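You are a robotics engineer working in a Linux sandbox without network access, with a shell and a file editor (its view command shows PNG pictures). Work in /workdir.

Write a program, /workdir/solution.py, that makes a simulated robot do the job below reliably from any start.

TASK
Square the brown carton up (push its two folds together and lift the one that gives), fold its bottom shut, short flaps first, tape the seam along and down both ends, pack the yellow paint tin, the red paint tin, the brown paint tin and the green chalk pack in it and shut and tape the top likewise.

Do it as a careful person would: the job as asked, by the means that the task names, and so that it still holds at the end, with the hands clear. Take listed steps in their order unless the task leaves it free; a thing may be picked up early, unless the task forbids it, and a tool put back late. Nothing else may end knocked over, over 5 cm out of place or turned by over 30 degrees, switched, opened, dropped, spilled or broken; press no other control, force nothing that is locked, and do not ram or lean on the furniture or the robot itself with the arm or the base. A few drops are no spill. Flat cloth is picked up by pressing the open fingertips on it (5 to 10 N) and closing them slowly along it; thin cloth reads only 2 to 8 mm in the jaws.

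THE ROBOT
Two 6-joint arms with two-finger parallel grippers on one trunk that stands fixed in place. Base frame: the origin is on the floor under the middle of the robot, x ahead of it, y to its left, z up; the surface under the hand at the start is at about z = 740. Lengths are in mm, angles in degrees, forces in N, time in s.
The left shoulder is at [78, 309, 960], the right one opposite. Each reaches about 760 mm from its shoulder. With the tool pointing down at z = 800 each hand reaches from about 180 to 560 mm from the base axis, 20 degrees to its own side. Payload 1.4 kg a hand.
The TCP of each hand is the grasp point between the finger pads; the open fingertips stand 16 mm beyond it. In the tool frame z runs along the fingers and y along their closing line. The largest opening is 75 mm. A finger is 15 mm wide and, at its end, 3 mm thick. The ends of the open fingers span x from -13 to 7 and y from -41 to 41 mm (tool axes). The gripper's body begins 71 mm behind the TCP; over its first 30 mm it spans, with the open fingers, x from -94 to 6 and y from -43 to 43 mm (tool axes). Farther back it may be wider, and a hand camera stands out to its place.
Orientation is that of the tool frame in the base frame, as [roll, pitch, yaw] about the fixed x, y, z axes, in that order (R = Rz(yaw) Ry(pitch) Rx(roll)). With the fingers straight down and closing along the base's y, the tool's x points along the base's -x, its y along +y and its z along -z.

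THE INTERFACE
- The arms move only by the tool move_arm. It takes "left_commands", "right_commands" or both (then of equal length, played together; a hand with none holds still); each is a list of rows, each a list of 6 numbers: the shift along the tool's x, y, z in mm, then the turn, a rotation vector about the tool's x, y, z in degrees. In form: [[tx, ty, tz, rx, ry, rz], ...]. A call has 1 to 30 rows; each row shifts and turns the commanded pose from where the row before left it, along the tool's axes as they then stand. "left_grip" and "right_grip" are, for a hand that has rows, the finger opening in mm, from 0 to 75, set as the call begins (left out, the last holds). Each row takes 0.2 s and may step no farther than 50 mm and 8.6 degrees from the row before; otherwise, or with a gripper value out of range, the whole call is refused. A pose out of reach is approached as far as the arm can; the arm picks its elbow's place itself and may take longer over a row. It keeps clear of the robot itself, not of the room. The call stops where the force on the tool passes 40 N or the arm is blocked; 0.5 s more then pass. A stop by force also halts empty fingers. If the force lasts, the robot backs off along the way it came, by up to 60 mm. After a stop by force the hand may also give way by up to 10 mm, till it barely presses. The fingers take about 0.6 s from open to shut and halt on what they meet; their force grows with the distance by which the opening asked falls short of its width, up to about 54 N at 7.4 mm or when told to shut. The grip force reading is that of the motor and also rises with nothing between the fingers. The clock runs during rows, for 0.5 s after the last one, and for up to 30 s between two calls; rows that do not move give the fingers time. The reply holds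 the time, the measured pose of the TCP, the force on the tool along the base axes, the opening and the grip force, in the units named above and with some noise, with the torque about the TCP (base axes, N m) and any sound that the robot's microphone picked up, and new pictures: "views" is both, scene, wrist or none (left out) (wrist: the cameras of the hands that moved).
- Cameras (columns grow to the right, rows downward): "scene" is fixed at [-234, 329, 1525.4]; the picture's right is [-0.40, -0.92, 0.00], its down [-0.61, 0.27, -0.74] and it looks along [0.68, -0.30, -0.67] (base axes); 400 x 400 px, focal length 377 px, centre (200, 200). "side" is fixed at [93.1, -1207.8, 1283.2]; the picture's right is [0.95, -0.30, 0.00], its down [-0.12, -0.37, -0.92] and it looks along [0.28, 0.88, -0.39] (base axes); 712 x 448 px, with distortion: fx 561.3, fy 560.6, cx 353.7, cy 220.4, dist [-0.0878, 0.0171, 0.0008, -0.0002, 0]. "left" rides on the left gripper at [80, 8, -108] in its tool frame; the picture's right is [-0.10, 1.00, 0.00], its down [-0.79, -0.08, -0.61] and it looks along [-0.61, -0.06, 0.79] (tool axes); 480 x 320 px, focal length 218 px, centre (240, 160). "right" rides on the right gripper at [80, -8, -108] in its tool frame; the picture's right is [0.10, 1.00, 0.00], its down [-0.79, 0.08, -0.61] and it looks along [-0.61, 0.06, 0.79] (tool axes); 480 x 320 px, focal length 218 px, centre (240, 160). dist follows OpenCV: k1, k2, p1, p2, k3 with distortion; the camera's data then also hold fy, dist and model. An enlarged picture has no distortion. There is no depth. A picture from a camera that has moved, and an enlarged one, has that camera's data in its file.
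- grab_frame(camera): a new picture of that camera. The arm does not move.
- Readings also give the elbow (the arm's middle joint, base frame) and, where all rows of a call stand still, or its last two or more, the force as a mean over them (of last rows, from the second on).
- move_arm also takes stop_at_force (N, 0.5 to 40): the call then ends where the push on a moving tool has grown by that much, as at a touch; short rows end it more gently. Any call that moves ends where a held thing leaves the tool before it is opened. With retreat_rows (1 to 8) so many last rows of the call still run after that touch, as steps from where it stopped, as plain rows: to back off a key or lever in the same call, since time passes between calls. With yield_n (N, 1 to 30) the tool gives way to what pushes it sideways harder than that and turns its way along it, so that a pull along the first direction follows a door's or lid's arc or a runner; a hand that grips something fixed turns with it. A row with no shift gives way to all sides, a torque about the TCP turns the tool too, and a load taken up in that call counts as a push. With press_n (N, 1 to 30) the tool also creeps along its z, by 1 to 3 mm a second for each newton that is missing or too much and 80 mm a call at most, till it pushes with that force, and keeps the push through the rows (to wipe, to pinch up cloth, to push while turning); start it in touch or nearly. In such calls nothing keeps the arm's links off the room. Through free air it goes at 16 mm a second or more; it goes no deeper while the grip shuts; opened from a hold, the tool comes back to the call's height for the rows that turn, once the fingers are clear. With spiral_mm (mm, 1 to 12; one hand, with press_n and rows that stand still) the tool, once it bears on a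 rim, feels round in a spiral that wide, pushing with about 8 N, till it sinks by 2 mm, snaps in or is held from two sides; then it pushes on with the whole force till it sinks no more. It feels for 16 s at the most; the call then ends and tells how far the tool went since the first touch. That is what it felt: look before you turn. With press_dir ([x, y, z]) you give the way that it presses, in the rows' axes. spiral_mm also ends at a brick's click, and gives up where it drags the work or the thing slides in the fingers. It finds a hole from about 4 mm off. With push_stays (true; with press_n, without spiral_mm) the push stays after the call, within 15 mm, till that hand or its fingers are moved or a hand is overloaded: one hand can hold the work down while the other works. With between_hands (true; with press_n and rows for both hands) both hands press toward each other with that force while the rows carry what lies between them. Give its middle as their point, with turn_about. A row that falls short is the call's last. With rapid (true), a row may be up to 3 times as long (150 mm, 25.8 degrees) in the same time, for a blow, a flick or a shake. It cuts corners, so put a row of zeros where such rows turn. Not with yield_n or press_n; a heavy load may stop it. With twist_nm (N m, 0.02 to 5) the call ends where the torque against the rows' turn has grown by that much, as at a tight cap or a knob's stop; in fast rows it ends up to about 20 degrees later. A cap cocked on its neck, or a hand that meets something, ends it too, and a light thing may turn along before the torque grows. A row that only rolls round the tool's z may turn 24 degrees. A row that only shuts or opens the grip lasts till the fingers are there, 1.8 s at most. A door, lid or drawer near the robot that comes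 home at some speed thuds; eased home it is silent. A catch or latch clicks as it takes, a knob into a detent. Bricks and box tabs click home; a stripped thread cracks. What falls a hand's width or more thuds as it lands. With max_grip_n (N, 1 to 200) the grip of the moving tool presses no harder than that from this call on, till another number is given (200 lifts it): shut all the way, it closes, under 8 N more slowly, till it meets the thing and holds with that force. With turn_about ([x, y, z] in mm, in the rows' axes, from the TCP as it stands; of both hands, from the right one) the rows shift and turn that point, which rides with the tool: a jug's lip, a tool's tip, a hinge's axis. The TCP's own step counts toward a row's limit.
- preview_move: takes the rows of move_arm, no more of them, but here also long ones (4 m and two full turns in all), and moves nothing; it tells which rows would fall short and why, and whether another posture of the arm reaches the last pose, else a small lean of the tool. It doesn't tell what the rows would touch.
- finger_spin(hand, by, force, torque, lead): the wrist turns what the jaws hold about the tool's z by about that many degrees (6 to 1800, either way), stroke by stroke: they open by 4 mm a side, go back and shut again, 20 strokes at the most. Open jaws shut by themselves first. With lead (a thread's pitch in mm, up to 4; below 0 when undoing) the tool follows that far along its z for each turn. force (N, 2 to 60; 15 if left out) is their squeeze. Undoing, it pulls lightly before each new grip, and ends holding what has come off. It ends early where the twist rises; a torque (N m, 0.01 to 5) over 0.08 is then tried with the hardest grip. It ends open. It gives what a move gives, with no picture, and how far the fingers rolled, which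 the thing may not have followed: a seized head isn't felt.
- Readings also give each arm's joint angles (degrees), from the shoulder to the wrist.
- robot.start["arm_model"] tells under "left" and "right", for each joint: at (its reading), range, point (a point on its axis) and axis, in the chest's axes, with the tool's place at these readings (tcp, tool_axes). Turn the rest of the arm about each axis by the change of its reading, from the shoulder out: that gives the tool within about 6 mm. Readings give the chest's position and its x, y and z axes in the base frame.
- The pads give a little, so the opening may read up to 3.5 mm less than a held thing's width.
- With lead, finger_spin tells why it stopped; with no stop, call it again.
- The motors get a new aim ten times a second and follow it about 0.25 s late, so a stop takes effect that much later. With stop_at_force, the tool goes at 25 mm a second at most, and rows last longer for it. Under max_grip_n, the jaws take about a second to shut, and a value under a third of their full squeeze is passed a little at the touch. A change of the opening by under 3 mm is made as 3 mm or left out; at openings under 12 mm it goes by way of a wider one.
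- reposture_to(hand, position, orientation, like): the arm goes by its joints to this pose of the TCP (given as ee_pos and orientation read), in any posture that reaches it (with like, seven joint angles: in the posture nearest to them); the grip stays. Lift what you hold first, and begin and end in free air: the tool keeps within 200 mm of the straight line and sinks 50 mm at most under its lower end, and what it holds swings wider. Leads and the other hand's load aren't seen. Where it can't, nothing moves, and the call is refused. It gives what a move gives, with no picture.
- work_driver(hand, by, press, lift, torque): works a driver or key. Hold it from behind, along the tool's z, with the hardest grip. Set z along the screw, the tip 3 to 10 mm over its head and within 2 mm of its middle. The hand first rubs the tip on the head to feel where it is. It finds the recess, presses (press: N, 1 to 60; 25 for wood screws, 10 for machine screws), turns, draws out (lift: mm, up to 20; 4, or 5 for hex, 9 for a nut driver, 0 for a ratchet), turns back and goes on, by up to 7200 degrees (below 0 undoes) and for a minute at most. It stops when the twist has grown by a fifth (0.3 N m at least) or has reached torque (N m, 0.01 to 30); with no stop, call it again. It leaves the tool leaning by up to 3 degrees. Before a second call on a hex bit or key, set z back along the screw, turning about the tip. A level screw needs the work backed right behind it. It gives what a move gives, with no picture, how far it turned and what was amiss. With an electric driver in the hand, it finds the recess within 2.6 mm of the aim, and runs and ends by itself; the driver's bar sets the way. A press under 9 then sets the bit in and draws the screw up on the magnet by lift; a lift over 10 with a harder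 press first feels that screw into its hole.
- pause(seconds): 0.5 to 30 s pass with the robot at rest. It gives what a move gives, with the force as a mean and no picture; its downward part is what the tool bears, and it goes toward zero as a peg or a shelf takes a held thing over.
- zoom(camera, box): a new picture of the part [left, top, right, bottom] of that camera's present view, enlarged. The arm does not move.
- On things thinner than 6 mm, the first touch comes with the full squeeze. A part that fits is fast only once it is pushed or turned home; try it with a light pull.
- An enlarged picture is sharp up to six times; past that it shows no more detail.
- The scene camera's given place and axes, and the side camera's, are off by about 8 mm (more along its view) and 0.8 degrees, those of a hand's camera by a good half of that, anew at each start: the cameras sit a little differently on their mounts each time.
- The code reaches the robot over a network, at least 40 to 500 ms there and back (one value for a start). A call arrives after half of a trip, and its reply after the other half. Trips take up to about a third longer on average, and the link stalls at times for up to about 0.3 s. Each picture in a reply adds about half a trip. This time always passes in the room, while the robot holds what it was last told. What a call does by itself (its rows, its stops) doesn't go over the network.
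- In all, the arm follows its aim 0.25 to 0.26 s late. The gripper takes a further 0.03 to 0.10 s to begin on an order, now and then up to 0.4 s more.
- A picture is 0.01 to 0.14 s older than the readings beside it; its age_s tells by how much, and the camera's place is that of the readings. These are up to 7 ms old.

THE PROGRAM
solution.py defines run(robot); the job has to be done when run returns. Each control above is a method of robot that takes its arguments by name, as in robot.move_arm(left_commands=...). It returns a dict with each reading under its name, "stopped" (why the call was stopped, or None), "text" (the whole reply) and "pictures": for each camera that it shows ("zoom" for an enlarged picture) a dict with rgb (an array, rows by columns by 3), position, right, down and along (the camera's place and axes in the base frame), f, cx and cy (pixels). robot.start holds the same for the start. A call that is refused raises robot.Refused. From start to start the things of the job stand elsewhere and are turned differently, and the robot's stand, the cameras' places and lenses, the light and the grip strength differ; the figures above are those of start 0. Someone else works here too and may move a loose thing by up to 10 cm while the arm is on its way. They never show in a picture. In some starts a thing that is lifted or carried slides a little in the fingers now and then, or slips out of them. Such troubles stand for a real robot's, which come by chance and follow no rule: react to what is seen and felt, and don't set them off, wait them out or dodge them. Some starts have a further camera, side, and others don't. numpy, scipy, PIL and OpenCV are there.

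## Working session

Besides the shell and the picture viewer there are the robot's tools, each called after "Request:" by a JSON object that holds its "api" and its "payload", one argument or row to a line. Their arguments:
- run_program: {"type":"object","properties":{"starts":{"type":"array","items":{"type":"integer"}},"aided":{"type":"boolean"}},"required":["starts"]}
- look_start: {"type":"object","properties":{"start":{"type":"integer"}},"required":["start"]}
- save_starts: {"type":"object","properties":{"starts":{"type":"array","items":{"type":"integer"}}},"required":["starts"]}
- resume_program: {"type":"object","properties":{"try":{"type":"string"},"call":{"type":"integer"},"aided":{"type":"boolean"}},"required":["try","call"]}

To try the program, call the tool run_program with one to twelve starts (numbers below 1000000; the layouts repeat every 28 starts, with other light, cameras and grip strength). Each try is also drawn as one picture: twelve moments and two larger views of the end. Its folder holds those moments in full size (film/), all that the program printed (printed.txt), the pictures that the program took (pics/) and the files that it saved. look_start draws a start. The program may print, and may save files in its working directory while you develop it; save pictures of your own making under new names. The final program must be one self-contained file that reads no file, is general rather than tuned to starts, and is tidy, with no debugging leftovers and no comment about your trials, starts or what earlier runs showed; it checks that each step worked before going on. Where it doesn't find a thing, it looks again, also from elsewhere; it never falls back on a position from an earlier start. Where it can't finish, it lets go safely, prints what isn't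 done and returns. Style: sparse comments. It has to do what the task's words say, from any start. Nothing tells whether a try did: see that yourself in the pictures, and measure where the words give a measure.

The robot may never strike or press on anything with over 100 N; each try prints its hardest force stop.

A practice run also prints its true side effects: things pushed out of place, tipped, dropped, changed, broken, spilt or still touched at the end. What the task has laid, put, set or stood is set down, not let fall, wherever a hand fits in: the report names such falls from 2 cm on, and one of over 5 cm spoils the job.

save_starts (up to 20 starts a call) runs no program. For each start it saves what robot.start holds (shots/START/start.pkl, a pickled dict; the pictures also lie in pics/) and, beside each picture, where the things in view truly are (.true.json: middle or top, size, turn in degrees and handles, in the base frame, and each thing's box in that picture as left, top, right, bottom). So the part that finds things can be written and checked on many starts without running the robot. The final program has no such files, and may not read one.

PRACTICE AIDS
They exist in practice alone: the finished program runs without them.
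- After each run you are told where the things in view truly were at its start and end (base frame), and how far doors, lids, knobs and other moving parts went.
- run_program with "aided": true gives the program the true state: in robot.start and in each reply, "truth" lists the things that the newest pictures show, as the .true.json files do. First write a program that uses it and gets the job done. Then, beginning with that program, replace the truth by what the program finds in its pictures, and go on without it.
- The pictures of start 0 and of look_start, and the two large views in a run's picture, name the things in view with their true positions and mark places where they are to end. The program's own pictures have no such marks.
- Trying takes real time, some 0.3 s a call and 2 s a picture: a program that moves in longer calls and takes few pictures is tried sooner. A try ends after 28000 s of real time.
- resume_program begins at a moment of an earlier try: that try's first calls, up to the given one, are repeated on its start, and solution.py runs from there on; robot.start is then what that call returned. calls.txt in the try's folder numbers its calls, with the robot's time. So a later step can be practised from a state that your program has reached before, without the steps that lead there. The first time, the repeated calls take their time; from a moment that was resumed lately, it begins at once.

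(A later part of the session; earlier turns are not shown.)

```bash
cd /workdir; cat src/10_base.py
```

```text
from contextlib import suppress
from dataclasses import dataclass, replace
from functools import lru_cache, partial
from itertools import product

import cv2
import numpy as np
from scipy.spatial.transform import Rotation

TABLE = 740.0
SIDE = {'left': 1, 'right': -1}
OTHER = {'left': 'right', 'right': 'left'}
LIMITS = np.array([[-148, 173], [-88, 118], [37, 175], [-88, 88], [2, 178], [-118, 118]], float)
STIFFNESS = np.array([80, 80, 80, 10.5, 10.5, 10])
DOWN = np.diag([-1.0, 1.0, -1.0])
TIP = np.array([0.0, 0.0, 16.0])
PAD = np.array([-3.0, 0.0, 16.0])
UP = np.array([0.0, 0.0, 1.0])
STEP_PRICE = 0.6


class Trouble(Exception):
    pass


def V(*a):
    return np.array(a, float)


def unit(v):
    return v / np.linalg.norm(v, axis=-1, keepdims=True)


def sin(a):
    return np.sin(np.radians(a))


def cos(a):
    return np.cos(np.radians(a))


def atan(y, x):
    return np.degrees(np.arctan2(y, x))


def wrap(a, period=360):
    return (a + period / 2) % period - period / 2


def Rx(a):
    return np.array([[1, 0, 0], [0, cos(a), -sin(a)], [0, sin(a), cos(a)]])


def Ry(a):
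    return np.array([[cos(a), 0, sin(a)], [0, 1, 0], [-sin(a), 0, cos(a)]])


def Rz(a):
    return np.array([[cos(a), -sin(a), 0], [sin(a), cos(a), 0], [0, 0, 1]])


def turn(vector):
    return cv2.Rodrigues(np.radians(np.array(vector, float)))[0]


def rotvec(R):
    return Rotation.from_matrix(R).as_rotvec(degrees=True)


class Pose:
    """A frame, with the force (N) and moment (N m) that a hand is to exert there."""

    def __init__(self, p, R=np.eye(3), wrench=np.zeros(6)):
        self.p, self.R, self.wrench = np.array(p, float), R, wrench

    def __matmul__(self, other):
        return Pose(self.p + self.R @ other.p, self.R @ other.R)

    def __call__(self, *point):
        return np.asarray(point[0] if len(point) == 1 else point, float) @ self.R.T + self.p

    def inverse(self):
        return Pose(-self.R.T @ self.p, self.R.T)

    def moved(self, *by):
        return Pose(self.p + (by[0] if len(by) == 1 else V(*by)), self.R, self.wrench)

    def pushing(self, force, at=TIP):
        force = np.asarray(force, float)
        return Pose(self.p, self.R, self.wrench + np.r_[force, np.cross(self.R @ at / 1000, force)])

    def twisting(self, moment):
        return Pose(self.p, self.R, self.wrench + np.r_[0, 0, 0, moment])

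    def toward(self, other, t):
        return Pose(self.p + t * (other.p - self.p), turn(t * rotvec(other.R @ self.R.T)) @ self.R,
                    self.wrench + t * (other.wrench - self.wrench))


def place(point, R, at=TIP):
    return Pose(point - R @ np.asarray(at, float), R)


def level(x, y, yaw=0, z=TABLE):
    return Pose((x, y, z), Rz(yaw))


def hand(heading, tilt):
    """Fingers down, then swung forward by tilt toward the heading."""
    return Rz(heading) @ Ry(-tilt) @ DOWN


def best_of(options, margins):
    """The option whose smallest margin is the greatest, and that margin."""
    best, most = None, -np.inf
    for option in options:
        low = np.inf
        for margin in margins(option):
            low = min(low, margin)
            if low <= most:
                break
        else:
            best, most = option, low
    return best, most


def nearest(margins, centre, steps, counts, enough=10):
    """Like best_of, on a grid round the centre, where each step from it has its price."""
    def priced(k):
        price = STEP_PRICE * np.linalg.norm(k)
        yield enough - price
        yield from (margin - price for margin in margins(np.add(centre, np.multiply(k, steps))))

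    k, margin = best_of(sorted(product(*(range(-n, n + 1) for n in counts)), key=np.linalg.norm), priced)
    return np.add(centre, np.multiply(k, steps)), margin + STEP_PRICE * np.linalg.norm(k)


# ---------------------------------------------------------------- arms

def chain(side, q):
    s = SIDE[side]
    base = V(60, 300 * s, 960)
    R = Rz(-s * q[0])
    points, axes = [base, base + 20 * R[:, 0]], [-s * UP] + [R[:, 1]] * 3
    for angle, link in zip(q[1:4], ((0, 0, 264), (-60, 0, 245), (0, 0, 74))):
        R = R @ Ry(angle)
        points.append(points[-1] + R @ link)
    axes.append(-s * R[:, 0])
    R = R @ Rx(-s * (q[4] - 90)) @ Rz(-s * q[5])
    points.append(points[-1])
    axes.append(-s * R[:, 2])
    return Pose(points[-1] + R @ (44, 0, 166.3), R), np.array(points), np.array(axes)


def fk(side, q):
    return chain(side, q)[0]


def ik(side, pose):
    s = SIDE[side]
    wrist = pose(-44, 0, -166.3) - V(60, 300 * s, 960)
    bearing = atan(wrist[1], wrist[0])
    M = Rz(-bearing) @ pose.R
    yaw = -np.degrees(np.arcsin(np.clip(M[1, 2], -1, 1)))
    pitch = wrap(atan(M[0, 2], M[2, 2]) - 120) + 120
    N = Rx(-yaw) @ Ry(-pitch) @ M
    x, y = np.hypot(*wrist[:2]) - 20 - 74 * sin(pitch), wrist[2] - 74 * cos(pitch)
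    upper, fore = 264, np.hypot(60, 245)
    c = (x * x + y * y - upper ** 2 - fore ** 2) / (2 * upper * fore)
    bend = np.degrees(np.arccos(np.clip(c, -1, 1)))
    shoulder = atan(x, y) - atan(fore * sin(bend), upper + fore * cos(bend))
    elbow = bend + 13.76 - 200 * max(0, c - 1)
    return V(-s * bearing, shoulder, elbow, pitch - shoulder - elbow, 90 - s * yaw, -s * atan(N[1, 0], N[0, 0]))


def torques(side, q, wrench):
    tool, points, axes = chain(side, q)
    return (axes * (np.cross((tool.p - points) / 1000, wrench[:3]) + wrench[3:])).sum(1)


def sag(q):
    """How far the links give under the arm's own weight."""
    upper, fore, hand = sin(np.cumsum(q[1:4]) - (0, 14, 0)) * (8.0, 4.6, 1.45)
    return V(0, 0.05 * (upper + fore + hand), 0.05 * (fore + hand), 0.13 * hand, 0, 0)


def slack(q):
    return float(np.minimum(q - LIMITS[:, 0], LIMITS[:, 1] - q).min())


FINGER = np.array([[0, 2, 11, 6], [-2, 3, -2, 8], [-7, 5, -18, 12], [-10, 8, -36, 16], [-45, 4, -46, 14],
                   [-72, 4, -54, 12], [-90, 4, -58, 8], [-4, 17, -57, 12]], float)
PALM = np.array([[x, y, -76, 20] for x in (-14, -44, -74) for y in (-23, 23)] +
                [[-44, 0, z, 32] for z in (-110, -140, -170)] +
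                [[x, 0, -120, 8] for x in (0, 20, 40, 60)] + [[87, 0, -114, 20]], float)


def hand_balls(width):
    finger = FINGER + (0, width / 2, 0, 0)
    return np.vstack([finger, finger * (1, -1, 1, 1), PALM])


SHUT, OPEN, NOTHING = hand_balls(0), hand_balls(75), np.zeros((0, 4))
LATTICE = V(*product(np.linspace(-1, 1, 7), np.linspace(-1, 1, 7), (-1, 0, 1)))


class Block:
    def __init__(self, pose, *half):
        self.pose, self.half = pose, V(*half)

    def gap(self, balls):
        d = np.abs((balls[:, :3] - self.pose.p) @ self.pose.R) - self.half
        return (np.linalg.norm(np.maximum(d, 0), axis=1) + np.minimum(d.max(1), 0) - balls[:, 3]).min()

    @property
    def balls(self):
        return np.c_[self.pose(LATTICE * self.half), np.zeros(len(LATTICE))]


def height(balls):
    return (balls[:, 2] - balls[:, 3]).min() - TABLE


def gap_between(a, b):
    return (np.linalg.norm(a[:, None, :3] - b[None, :, :3], axis=2) - a[:, None, 3] - b[None, :, 3]).min()


def find_way(start, goal, gap, room=25):
    """Joint postures from start to goal that keep clear, by two random trees grown toward each other."""
    ends = [(q, min(gap(q) - 3, room)) for q in (start, goal)]

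    def free(a, b):
        n = int(np.abs(b - a).max() / 2.5) + 1
        for k in np.random.default_rng(n).permutation(n):
            q = a + (b - a) * (k + 1) / n
            if gap(q) < min([room] + [g + max(0, np.abs(q - e).max() - 8) for e, g in ends]):
                return False
        return True

    if free(start, goal):
        return [goal]
    rng = np.random.default_rng(0)
    trees = [[[start]], [[goal]]]
    for i in range(1500):
        own, other = trees[i % 2], trees[1 - i % 2]
        aim = np.clip(start + (goal - start) * rng.random() + rng.normal(0, 15 + i / 20, 6), *(LIMITS + (4, -4)).T)
        near = min(own, key=lambda way: np.linalg.norm(way[-1] - aim))
        q = near[-1] + (aim - near[-1]) * min(1, 35 / np.linalg.norm(aim - near[-1]))
        if not free(near[-1], q):
            continue
        own.append(near + [q])
        link = min(other, key=lambda way: np.linalg.norm(way[-1] - q))
        if free(q, link[-1]):
            rest = (own[-1] + link[::-1])[::1 - 2 * (i % 2)]
            way = [start]
            while len(rest) > 1:
                rest = rest[next(k for k in range(len(rest) - 1, 0, -1) if k == 1 or free(rest[0], rest[k])):]
                way.append(rest[0])
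            return way[1:]
    raise Trouble('no clear way for the arm')


class Arm:
    def __init__(self, side, reply):
        self.side = side
        self.offset, self.base = np.zeros(6), np.zeros(3)
        self.friction = V(0.5, 0.55, 0.5, 0.3, 0.3, 0.3)
        self.load, self.held = None, NOTHING
        self.read(reply)
        self.reset()
        picture = reply['pictures'][side]
        axes = Rotation.from_matrix(np.c_[picture['right'], picture['down'], picture['along']]).as_matrix()
        self.mount = self.reading.inverse() @ Pose(picture['position'], axes)

    def read(self, reply):
        h = self.side
        R = Rotation.from_euler('xyz', reply[h + '_orientation'], degrees=True).as_matrix()
        self.reading = Pose(reply[h + '_ee_pos'], R)
        self.q = ik(h, self.reading)
        self.force = np.array(reply.get(h + '_mean force', reply[h + '_contact_force']), float)
        self.width = reply[h + '_gripper_width']

    def reset(self):
        self.command, self.aim = self.reading, self.pose
        self.q_aim, self.heading, self.bias = self.q, np.zeros(6), np.zeros(6)

    def true(self, q):
        return fk(self.side, q + self.offset + sag(q)).moved(self.base)

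    @property
    def pose(self):
        return self.true(self.q)

    def joints(self, pose):
        q = ik(self.side, pose.moved(-self.base)) - self.offset
        return q - sag(q)

    def balls(self, q, shape=None):
        """The hand and the arm as rows of centre and radius."""
        shape = np.vstack([hand_balls(self.width), self.held]) if shape is None else shape
        tool, p, axes = chain(self.side, q + self.offset)
        out = SIDE[self.side] * axes[4]
        arm = [p[4] + 40 * out, p[4] + 68 * out, (p[3] + p[4]) / 2 + 55 * out, p[3]]
        arm += [p[2] + k * (p[3] - p[2]) for k in (0, 0.25, 0.5, 0.75)]
        return np.c_[np.vstack([tool(shape[:, :3]), arm]) + self.base, np.r_[shape[:, 3], 32, 32, 25, 42, 60, 55, 50, 45]]

    def steer(self, pose):
        """The command that makes the soft joints rest at this pose under its wrench, their load and friction."""
        if self.load:
            pose = pose.pushing(self.load[0] * UP, self.load[1])
        q = self.joints(pose)
        self.worst = min(getattr(self, 'worst', (99,)), (slack(q), *q.round()))  #DEV
        if slack(q) < -15:
            raise Trouble('out of reach')
        q = np.clip(q, *LIMITS.T)
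        self.heading = np.clip(self.heading + (q - self.q_aim) / 0.3, -1, 1)
        self.bias = self.bias * np.exp(-np.abs(q - self.q_aim).max() / 30)
        self.q_aim = q
        q = q + self.bias + self.heading * self.friction + np.degrees(torques(self.side, q, pose.wrench) / STIFFNESS)
        return fk(self.side, np.clip(q, *LIMITS.T))

    def trim(self):
        error = self.q_aim - self.q
        wrong = np.abs(error) > 0.06
        self.heading = np.where(wrong & (self.heading * np.sign(error) < 0.6), 0.6 * np.sign(error), self.heading)
        self.bias = np.clip(self.bias + wrong * error, -2.5, 2.5)

    def row(self, command):
        step = self.command.inverse() @ command
        self.command = command
        return np.r_[step.p, rotvec(step.R)]


class Body:
    def __init__(self, robot):
        self.robot, self.reply = robot, robot.start
        self.arms = {h: Arm(h, robot.start) for h in SIDE}
        self.left, self.right = self.arms['left'], self.arms['right']
        self.blocks = {}

    def take(self, reply):
        self.reply = reply
        for arm in self.arms.values():
            arm.read(reply)
        return reply

    def move(self, left=None, right=None, step=30.0, swing=6.0, rest=0, **options):
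        """Leads the hands through their poses in step."""
        ways = {h: list(w) if isinstance(w, (list, tuple)) else [w]
                for h, w in (('left', left), ('right', right)) if w is not None}
        for h in SIDE:
            if h + '_grip' in options:
                ways.setdefault(h, [self.arms[h].aim])
        commands = {h: [] for h in ways}
        for i in range(max(map(len, ways.values()))):
            legs = {h: (self.arms[h].aim, w[min(i, len(w) - 1)]) for h, w in ways.items()}
            n = int(np.ceil(max(max(np.linalg.norm(b.p - a.p) / step, np.linalg.norm(rotvec(b.R @ a.R.T)) / swing,
                                    np.linalg.norm((b.wrench - a.wrench)[:3]) / 3, 1) for a, b in legs.values())))
            for h, (a, b) in legs.items():
                commands[h] += [self.arms[h].steer(a.toward(b, k / n)) for k in range(1, n + 1)]
                self.arms[h].aim = b
        self.send(commands, rest, **options)

    def gap(self, side, width=0, ignore=()):
        """How far a posture keeps from the table, the things and the other arm."""
        arm, other = self.arms[side], self.arms[OTHER[side]]
        shape, others = np.vstack([hand_balls(max(arm.width, width)), arm.held]), other.balls(other.q)
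        blocks = [block for name, block in self.blocks.items() if name not in ignore]

        def gap(q):
            own = arm.balls(q, shape)
            return min([height(own), gap_between(own, others) - 10] + [block.gap(own) for block in blocks])
        return gap

    def room(self, *ignore, **hands):
        """The least of the joints' slack (degrees) and half the gaps (mm) that these poses and hand shapes leave."""
        found, shapes = [], []
        for side, (pose, shape) in hands.items():
            q = self.arms[side].joints(pose)
            if slack(q) < -6:
                return slack(q)
            shapes.append(self.arms[side].balls(q, shape))
            found += [slack(q)] + [block.gap(shapes[-1]) / 2 for name, block in self.blocks.items()
                                   if name != 'carton' and name not in ignore]
        return min(found + [(gap_between(*shapes) - 5) / 1.5] if len(shapes) == 2 else found)

    def travel(self, side, pose, grip=None, ignore=(), **options):
        arm = self.arms[side]
        goal = np.clip(arm.joints(pose), *LIMITS.T)
        if grip is not None:
            options[side + '_grip'] = grip
        for _ in range(2):
            way = [arm.q_aim] + find_way(arm.q_aim, goal, self.gap(side, grip or 0, ignore))
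            poses = []
            for a, b in zip(way, way[1:]):
                n = int(max(np.abs(b - a).max() / 7, np.linalg.norm(arm.true(b).p - arm.true(a).p) / 40)) + 1
                poses += [arm.true(a + (b - a) * k / n) for k in range(1, n + 1)]
            self.move(**{side: poses}, step=48, swing=8.3, **options)
            if np.abs(arm.q - goal).max() < 4:
                return
            print('TRAVEL AGAIN', side, arm.q - goal)  #DEV
            arm.reset()
        raise Trouble('the arm does not get where it is sent')

    def settle(self, *hands, within=0.7):
        """Takes out what the joints fall short of their aim in free air."""
        for _ in range(5):
            arms = [a for a in map(self.arms.get, hands) if np.linalg.norm(a.pose.p - a.aim.p) > within]
            if not arms:
                break
            for arm in arms:
                arm.trim()
            self.move(**{arm.side: arm.aim for arm in arms})

    def grip(self, side, width):
        self.move(**{side: [self.arms[side].aim] * 4, side + '_grip': width})
        return self.arms[side].width

    def send(self, commands, rest=0, **options):
        rows = {h: [] for h in commands}
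        for poses in zip(*commands.values()):
            starts = [self.arms[h].command for h in commands]
            n = int(np.ceil(max(max(np.linalg.norm(b.p - a.p) / 49, np.linalg.norm(rotvec(b.R @ a.R.T)) / 8.4, 1)
                                for a, b in zip(starts, poses))))
            for h, a, b in zip(commands, starts, poses):
                rows[h] += [self.arms[h].row(a.toward(b, k / n)).tolist() for k in range(1, n + 1)]
        for h in rows:
            rows[h] += [[0.0] * 6] * rest
        count = len(next(iter(rows.values())))
        for i in range(0, count, 30):
            reply = self.take(self.robot.move_arm(**{h + '_commands': r[i:i + 30] for h, r in rows.items()}, **options))
            short = [text for key, text in reply.items() if 'out of reach' in key]
            if short: print('SHORT', self.robot.n, short)  #DEV
            if reply['stopped'] or any('other arm' in text for text in short):
                print('STOP', reply['stopped'])  #DEV
                for h in rows:
                    self.arms[h].reset()
                raise Trouble(f'the arm was stopped ({reply["stopped"] or "by the other arm"})')
```

```bash
cd /workdir; cat src/40_job.py
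```

```text
# ---------------------------------------------------------------- looking and moving things

def resting(side):
    return Pose((300, 400 * SIDE[side], 1040), hand(0, 10))


def between(a, b, count=None):
    count = count or int(np.linalg.norm((b.spot - a.spot) / (18, 18, 7))) + 3
    return [a.at(a.spot + k * (b.spot - a.spot), roll=a.roll + k * (b.roll - a.roll)) for k in np.linspace(0, 1, count)]


class Bench(Body):
    def __init__(self, robot):
        super().__init__(robot)
        self.blocks = {'stand': Block(Pose((20, 0, 860)), 150, 420, 35), 'unseen': Block(level(500, 0), 400, 700, 70),
                       'leaflet': Block(level(586, 0, -90) @ SHEET @ Pose((0, 148, -60)), 700, 150, 62)}
        self.spots, self.grips, self.views = {}, {}, []
        self.table = self.carton = self.expected = self.gun_home = None

    def note(self, name, spot):
        self.spots[name], self.blocks[name] = V(*spot), block_of(name, spot)

    def note_carton(self, carton):
        self.carton, self.blocks['carton'], self.expected = carton, carton.block, None

    def rest(self, *sides):
        for side in sides or SIDE:
            arm = self.arms[side]
            if arm.width < 70 or np.abs(arm.joints(resting(side)) - arm.q).max() > 3:
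                self.travel(side, resting(side), 75)

    def on_table(self, points):
        return np.array([cv2.pointPolygonTest(self.table, (float(p[0]), float(p[1])), True) for p in points])

    def clearance(self, block, *ignore):
        balls = block.balls
        return min(other.gap(balls) for name, other in self.blocks.items() if name not in ignore)

    def footing(self, carton):
        corners = carton.frame(slab((-103.5, 103.5), (-73.5 * sin(carton.shear), 73.5 * sin(carton.shear)), (-50.5, 50.5)))
        return min(self.on_table(corners).min() / 2 + 4, self.clearance(carton.block, 'carton') / 2)

    def snap(self, side):
        return View(self.robot.grab_frame(camera=side)['pictures'][side], self.arms[side])

    def view(self, side, point, heading, distance=400, slant=40):
        """A picture of a point from about this direction."""
        arm, gap = self.arms[side], self.gap(side, 75)

        def pose(x):
            R = hand(x[0], x[1]) @ Rz(x[2])
            return place(point - x[3] * R[:, 2], R @ Ry(21), arm.mount.p)

        def margins(x):
            q = arm.joints(pose(x))
            yield slack(q)
            yield gap(q) / 3

        x, margin = nearest(margins, (heading, slant, 0, distance), (10, 7, 35, 35), (4, 3, 3, 3))
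        if margin < 2:
            return []
        self.travel(side, pose(x), 75, rest=2)
        return [self.snap(side)]

    def study(self, side, point, count):
        """Pictures of a point from postures that differ as widely as they can."""
        arm, gap, rng, found = self.arms[side], self.gap(side, 75), np.random.default_rng(1), []
        for _ in range(2500):
            R = hand(rng.uniform(-100, 100), rng.uniform(-20, 60)) @ Rz(rng.uniform(-110, 110))
            sight = R @ V(-sin(25), 0, cos(25))
            if sight[2] < -0.55:
                q = arm.joints(place(point - sight * rng.uniform(240, 430), R, arm.mount.p))
                found += [q] * bool(slack(q) > 8 and gap(q) > 30)
        chosen, views = [arm.q], []
        for _ in range(min(count, len(found))):
            chosen.append(found[np.linalg.norm(V(*found)[:, None] - V(*chosen), axis=2).min(1).argmax()])
        del chosen[0]
        while chosen:
            self.travel(side, arm.true(chosen.pop(np.abs(V(*chosen) - arm.q).max(1).argmin())), 75, rest=2)
            views.append(self.snap(side))
        self.rest(side)
        return views

    def survey(self, count):
        """Calibrates the arms on the flat carton and finds the table and all that stands on it."""
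        views = []
        for side, s in SIDE.items():
            for pose in (resting(side), Pose((400, 280 * s, 1120), hand(0, 28)),
                         Pose((350, 240 * s, 1080), hand(-10 * s, 18) @ Rz(80 * s))):
                self.travel(side, pose, 75, rest=2)
                views.append(self.snap(side))
            self.rest(side)
        flat = find_flat(views)
        if flat is None:
            for side, s in SIDE.items():
                views += self.study(side, V(450, 150 * s, TABLE), 3)
            flat = find_flat(views)
        if flat is None:
            raise Trouble('the flat carton is not to be seen')
        for side in SIDE:
            views += self.study(side, V(*flat[:2], TABLE), count)
        flat, seen = calibrate(views, flat)
        self.report('calibrate', flat, seen, views=views)  #DEV
        for arm in self.arms.values():
            arm.aim = arm.true(arm.q_aim)
        if seen < 0.6:
            raise Trouble('the flat carton does not look as it should')
        self.note_carton(Carton(*flat[:2], wrap(flat[2] + 180 * turned_round(views, flat) + 90) - 90))
        self.table = find_table(views, V(*flat[:2], TABLE))
        leaflet = find_leaflet(views)
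        if leaflet is not None:
            self.note('leaflet', leaflet)
        for name in ('gun', *GOODS):
            self.locate(name, views)
        self.blocks.pop('unseen', None)
        self.report('survey', self.spots)  #DEV

    def search(self, name, views):
        spots = grid((200, 820), (-750, 550), 10)
        spots = spots[self.on_table(spots) > 0]
        for other in {'gun', 'leaflet', 'carton'} & set(self.blocks) - {name}:
            block = self.blocks[other]
            spots = spots[(np.abs(block.pose.inverse()(spots + 30 * UP)) > block.half + 5).any(1)]
        if name == 'gun':
            spots = around(hunt(views, 'red', drum(25, [55], 60), drum(58, [55], 45), spots)[1], 10, 10)
        return find_thing(views, name, spots)

    def locate(self, name, views=()):
        """Finds a thing in these pictures, or else in new ones from ever more places."""
        side = 'right' if name == 'gun' else 'left'
        views, s = list(views), SIDE[side]
        places = [(side, 450, 350 * s), (side, 600, 120 * s), (side, 330, 100 * s), (side, 550, 550 * s),
                  (OTHER[side], 450, -200 * s)]
        if name in self.spots:
            places.insert(0, (side, *self.spots[name][:2]))
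        while True:
            spot = self.search(name, views) if views else None
            if spot is not None:
                return self.note(name, spot)
            if not places:
                raise Trouble(f'the {GOODS.get(name, "tape gun")} is not to be seen')
            eye, x, y = places.pop(0)
            views += self.view(eye, V(x, y, TABLE), atan(y - 300 * SIDE[eye], x - 60), 350, 20)
            if eye != side:
                self.rest(eye)

    def look(self):
        """Finds the carton, in the state that the last move was to bring about or in the one before."""
        guesses, self.views = [guess for guess in (self.expected, self.carton) if guess], []
        self.blocks['carton'] = guesses[0].block
        self.rest()
        for swing in (45, 10):
            for side, s in SIDE.items():
                self.views += self.view(side, guesses[0].block.pose.p, -swing * s)
                self.rest(side)
            carton, seen = max((find_carton(self.views, guess) for guess in guesses), key=lambda found: found[1])
            self.report('look', carton, seen, views=self.views, guesses=guesses)  #DEV
            if seen > 0.75:
                break
        if seen < 0.5:
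            raise Trouble('the carton is not to be made out')
        self.note_carton(carton)
        return carton

    def reach(self, side, name, spot, grip):
        """The margins of a grip on a thing at this spot."""
        pose = level(*spot) @ grip
        for pose in (pose, pose @ Pose((0, 0, -65)), pose.moved(0, 0, 50)):
            yield self.room(name, **{side: (pose, OPEN)})
        balls = self.arms[side].balls(self.arms[side].joints(level(*spot) @ grip), OPEN[-len(PALM):])
        yield height(balls) / 2
        yield self.blocks['carton'].gap(balls) / 2

    def pick(self, side, name, choose):
        """Lifts a thing by the grip that choose gives, if it gives one. It is looked at again from close by."""
        arm = self.arms[side]
        for _ in range(6):
            grip = choose()
            if grip is None:
                return False
            self.travel(side, level(*self.spots[name]) @ grip @ Pose((0, 0, -65)), 75, ignore=[name], rest=2)
            if self.still_there(side, name):
                self.move(**{side: level(*self.spots[name]) @ grip @ Pose((0, 0, -30))}, step=15, rest=2)
                if self.still_there(side, name) and self.lift(side, name, grip):
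                    return True
            self.move(**{side: arm.aim @ Pose((0, 0, -50)), side + '_grip': 75})
            self.locate(name)
        raise Trouble(f'the {GOODS.get(name, "tape gun")} can not be picked up')

    def still_there(self, side, name):
        old, view = self.spots[name], self.snap(side)
        spot = find_thing([view], name, around(old, 20, 5), old[2])
        self.report('close', name, old, spot, views=[view])  #DEV
        if spot is None or np.hypot(*spot[:2] - old[:2]) > 20:
            return False
        self.note(name, spot)
        return True

    def lift(self, side, name, grip):
        arm, pose = self.arms[side], level(*self.spots[name]) @ grip
        self.move(**{side: pose @ Pose((0, 0, -14))}, step=10)
        self.settle(side, within=1)
        self.move(**{side: pose}, step=7)
        self.grip(side, 0)
        if self.holds(side, name):
            if name == 'gun': self.report('inhand', grip.R[0, 0], views=[self.snap(side)])  #DEV
            arm.held, self.grips[side] = balls_of(name, grip), (name, grip)
            arm.load = (GUN_WEIGHT, grip.inverse()(GUN_MIDDLE)) if name == 'gun' else None
            try:
                self.move(**{side: [pose.moved(0, 0, 15), pose.moved(0, 0, 48)]}, step=12, rest=3)
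            except Trouble:
                pass
            if self.holds(side, name):
                del self.blocks[name]
                return True
        self.report('missed', name, arm.width)  #DEV
        self.empty(side)
        self.grip(side, 75)
        return False

    def holds(self, side, name):
        return abs(self.arms[side].width - SIZES[name][1]) < 7

    def empty(self, side):
        self.arms[side].load, self.arms[side].held = None, NOTHING
        self.grips.pop(side, None)

    def put(self, side, spot):
        name, grip = self.grips[side]
        pose = level(*spot) @ grip
        self.travel(side, pose.moved(0, 0, 48))
        self.move(**{side: pose.moved(0, 0, 10)}, step=15)
        self.settle(side, within=1)
        self.move(**{side: pose}, step=4)
        self.empty(side)
        self.note(name, spot)
        self.move(**{side: pose})
        self.grip(side, 75)
        self.move(**{side: [pose @ Pose((0, 0, -30)), pose.moved(0, 0, 30) @ Pose((0, 0, -50))]}, rest=2)
        if not self.still_there(side, name):
            self.locate(name)

    def let_go(self):
        """Puts back what the hands hold, frees them and takes them out of the way."""
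        for side, arm in self.arms.items():
            name = self.grips.get(side, [None])[0]
            if name is None or not self.holds(side, name):
                self.empty(side)
                with suppress(Trouble):
                    self.move(**{side: arm.pose})
                    self.grip(side, min(arm.width + 12, 75))
                    if self.gap(side)(arm.q) < 25:
                        self.move(**{side: (arm.aim @ Pose((0, 0, -40))).moved(0, 0, 30)}, step=12)
                    self.rest(side)
        for side, (name, _) in list(self.grips.items()):
            self.put(side, self.spots[name])
        self.rest()

    def best_grip(self, name):
        """The left hand's most comfortable grip on one of the goods, and its margin."""
        spot = self.spots[name]
        bearing = atan(spot[1] - 300, spot[0] - 60) - spot[2]
        centre, steps, counts = (bearing, 20), (15, 5), (4, 7)
        if name == 'green':
            centre, steps, counts = (bearing - wrap(bearing, 180), 20), (10, 5), (1, 7)
        x, margin = nearest(lambda x: self.reach('left', name, spot, carrying(name, *x)), centre, steps, counts)
        return carrying(name, *x), margin

    def packing_grip(self, name, spot):
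        headings = (0, 180) if name == 'green' else V(0, -20, 20, -40, 40) - spot[2]
        return best_of((packing(name, heading) for heading in headings),
                       lambda grip: [10, *self.reach('left', name, spot, grip)])

    def parking(self, name, spot):
        """The margins of a spot at which one of the goods can wait."""
        yield (self.on_table([spot])[0] - 25) / 3
        yield (self.clearance(block_of(name, spot), name) - 15) / 2
        yield self.packing_grip(name, spot)[1]

    def rake(self, name):
        """Draws a thing nearer that lies too far for a grip, with the fingers behind it."""
        x, y = self.spots[name][:2]
        frame = level(x, y, atan(y - 300, x - 60))
        way = [frame @ place(V(r, 0, z), hand(0, 49)) for r, z in ((0, 75), (48, 50), (52, 18), (-90, 18), (-80, 70))]
        self.travel('left', way[0], 40, ignore=[name])
        self.move(left=way[1:], step=12)
        self.note(name, (*frame(-130, 0, 0)[:2], self.spots[name][2]))
        self.locate(name)

    def park(self, name):
        """Sets one of the goods down on the left, out of the way and in easy reach."""
        def choose():
            grip, margin = self.best_grip(name)
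            return grip if margin > 0 or name != 'green' else None

        for _ in range(3):
            if self.pick('left', name, choose):
                break
            self.rake(name)
        else:
            raise Trouble(f'the {GOODS[name]} is out of reach')
        grip = self.grips['left'][1]
        heading = atan(grip.R[1, 1], grip.R[0, 1]) - 90

        def margins(spot):
            yield 8 + spot[1] / 300
            yield from self.parking(name, spot)
            yield from self.reach('left', name, spot, grip)

        spots = product(range(440, 279, -20), range(500, 259, -20), (0, -30, 30))
        self.put('left', best_of((V(x, y, wrap(yaw - heading)) for y, x, yaw in spots), margins)[0])

    def clear_table(self):
        while True:
            waiting = [name for name in GOODS if self.spots[name][1] < 265]
            if not waiting:
                return self.rest('left')
            self.park(max(waiting, key=lambda name: self.best_grip(name)[1] - self.spots[name][0] / 200))

    def shift_gun(self, spot):
        """Lays the tape gun down at another spot. Its first place is kept as the arm's posture, which no calibration alters."""
        def margins(x):
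            for end in (self.spots['gun'], spot):
                yield from self.reach('right', 'gun', end, carrying('gun', 0, x[0]))

        self.pick('right', 'gun', lambda: carrying('gun', 0, nearest(margins, [25], [5], [4])[0][0]))
        grip = self.grips['right'][1]
        self.gun_home = self.gun_home or (self.right.joints(level(*self.spots['gun']) @ grip), grip)
        self.put('right', spot)
        self.rest('right')

    def station(self, margins, nominal, **state):
        """The spot near the nominal one with the most room for a step, and whether the carton is as well off where it is."""
        def all_margins(spot):
            carton = self.carton.at(spot, **state)
            yield self.footing(carton)
            yield from margins(carton)

        steps = (15, 30, 6)
        spot, margin = nearest(all_margins, nominal, steps, (7, 7, 4))
        off = np.linalg.norm((self.carton.spot - spot) / steps)
        here = min(10, *all_margins(self.carton.spot))
        self.report('station', margins.__name__, spot, margin, here)  #DEV
        return spot, off < 0.3 or off < 2.5 and here > min(margin - 2.5, 5)

    def bring(self, margins, nominal):
        """Brings the carton to where a step has room."""
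        for _ in range(4):
            spot, fine = self.station(margins, nominal)
            if fine:
                break
            limp = max(self.carton.upper + self.carton.lower) < 50
            self.expected = self.carton.at(spot)
            (self.slide if self.carton.shear < 20 else self.tow if limp else self.drag)(self.expected)
            self.look()
        return self.carton

    def sweep(self, a, b):
        return min(self.footing(carton) for carton in between(a, b, 7)[1:])

    def slide(self, goal):
        """Slides the flat carton under the right hand's open fingertips, by a detour if it needs one."""
        start = self.carton
        way = between(start, goal)
        if self.sweep(start, goal) < min(4, self.footing(start), self.footing(goal)) - 1:
            spot, _ = nearest(lambda x: (self.sweep(start, start.at(x)), self.sweep(start.at(x), goal)),
                              (start.spot + goal.spot) / 2, (30, 40, (goal.yaw - start.yaw) / 2), (3, 2, 1))
            way = between(start, start.at(spot)) + between(start.at(spot), goal)[1:]

        def pressing(x, carton, z, force=0):
            point = V(x[2], x[3], 0) @ Rz(goal.yaw) + z * UP
            return (level(*carton.spot) @ place(point, hand(x[0] - goal.yaw, x[1]), PAD)).pushing(-force * UP)

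        def margins(x):
            for carton, z in ((start, 60), (start, 8), (way[len(way) // 2], 8), (goal, 8)):
                yield self.room(right=(pressing(x, carton, z), OPEN))

        x, margin = nearest(margins, ((goal.yaw - start.yaw) / 2 + 20, 5, 0, 0), (20, 5, 15, 15), (3, 3, 3, 3))
        self.report('slide', [c.spot for c in (start, way[len(way) // 2], goal)], x, margin)  #DEV
        self.travel('right', pressing(x, start, 60), 75)
        self.move(right=[pressing(x, start, 16), pressing(x, start, 7, 8)], step=10)
        pull, twist = np.zeros(3), 0
        for carton in way[1:] + [goal] * 3:
            aim = pressing(x, carton, 7, 8)
            self.move(right=aim.pushing(pull).twisting(twist * UP), step=12, swing=4)
            pull = np.clip(pull + (0.2, 0.2, 0) * (aim(TIP) - self.right.pose(TIP)), -8, 8)
            twist = np.clip(twist + 0.1 * rotvec(aim.R @ self.right.pose.R.T)[2], -0.5, 0.5)
        self.move(right=[pressing(x, goal, 7, 3), pressing(x, goal, 14), pressing(x, goal, 70)], step=15)

    def pinch_flap(self, side, pose, approach, opening):
        self.travel(side, pose @ Pose((0, 0, -approach)), opening)
        self.move(**{side: pose}, step=15)
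        self.grip(side, 0)
        self.check_pinch(side)

    def check_pinch(self, side):
        self.report('pinch', side, self.arms[side].width)  #DEV
        if not 1 < self.arms[side].width < 9:
            raise Trouble('the flap is not between the fingers')

    def let_flap_go(self, side, opening, retreat):
        self.grip(side, opening)
        self.move(**{side: self.arms[side].aim @ Pose((0, 0, -retreat))})

    def tow(self, goal):
        """Takes the standing carton along by a long flap, as a squeeze would flatten it while its flaps are straight."""
        way = between(self.carton, goal)
        side, _ = best_of(SIDE, lambda h: (self.room(**{h: (steadying(c, h), SHUT)}) for c in way))
        self.pinch_flap(side, steadying(self.carton, side), 65, 60)
        self.move(**{side: [steadying(c, side).moved(0, 0, 6) for c in way] + [steadying(goal, side)]}, step=15, swing=4)
        self.let_flap_go(side, 40, 70)

    def carry(self, frames, holds, half, force):
        """Takes the carton through these frames between the two hands."""
        def both(frames, out=0, force=0):
            return {h: [astride(frame, h, *holds[h], half, out, force) for frame in frames] for h in SIDE}

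        for side, (pose,) in both(frames[:1], 25).items():
            self.travel(side, pose, 0)
        self.settle(*SIDE, within=3)
        self.move(**both(frames[:1], 4), step=8)
        self.move(**both(frames[:1], 0, force))
        self.move(**both(frames[1:], 0, force), step=12, swing=4)
        self.move(**both(frames[-1:], 3))
        self.move(**both(frames[-1:], 25), step=8)

    def astride_room(self, carton, side, pose):
        arm = self.arms[side]
        q = arm.joints(pose)
        if slack(q) < 0:
            return slack(q)
        balls = arm.balls(q, SHUT)
        return min(self.room(**{side: (pose, SHUT)}), height(balls) / 1.5, 1.5 * carton.block.gap(balls[balls[:, 3] > 10]))

    def drag(self, goal):
        """Drags the standing carton between both hands toward the goal, halfway if one hold can't do it all."""
        start, walls = self.carton, ((0, 103.5), (-90, 73.5))
        at = (0, -25 if start.lower == CLOSED else -65)
        holds = list(product((35, 45, 55), range(120, 241, 15)))

        @lru_cache(None)
        def rooms(carton):
            return np.array([[[min(self.astride_room(carton, side, astride(carton.rim @ level(0, 0, yaw, 0), side, *hold, at, half, out))
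                                   for out in (0, 25)) for hold in holds] for side in SIDE] for yaw, half in walls])

        def leg(a, b):
            return min(np.minimum(rooms(a), rooms(b)).max(2).min(1).max(), self.sweep(a, b) + 4)

        def legs(spot):
            yield self.footing(start.at(spot))
            yield leg(start, start.at(spot))
            yield leg(start.at(spot), goal)

        if leg(start, goal) < 5:
            spot, margin = nearest(legs, (max(start.x, goal.x) - 40, -30, -48), (25, 50, 8), (2, 2, 1), 8)
            if margin > leg(start, goal) + 2:
                goal = self.expected = start.at(spot)
        way = between(start, goal, 5)
        table = np.min([rooms(carton) for carton in way[::2]], axis=0)
        k = table.max(2).min(1).argmax()
        self.report('drag', start.spot, goal.spot, walls[k], [holds[row.argmax()] for row in table[k]], table[k].max(1))  #DEV
        self.carry([carton.rim @ level(0, 0, walls[k][0], 0) for carton in way],
                   {side: (*holds[row.argmax()], at) for side, row in zip(SIDE, table[k])}, walls[k][1], 8)
```

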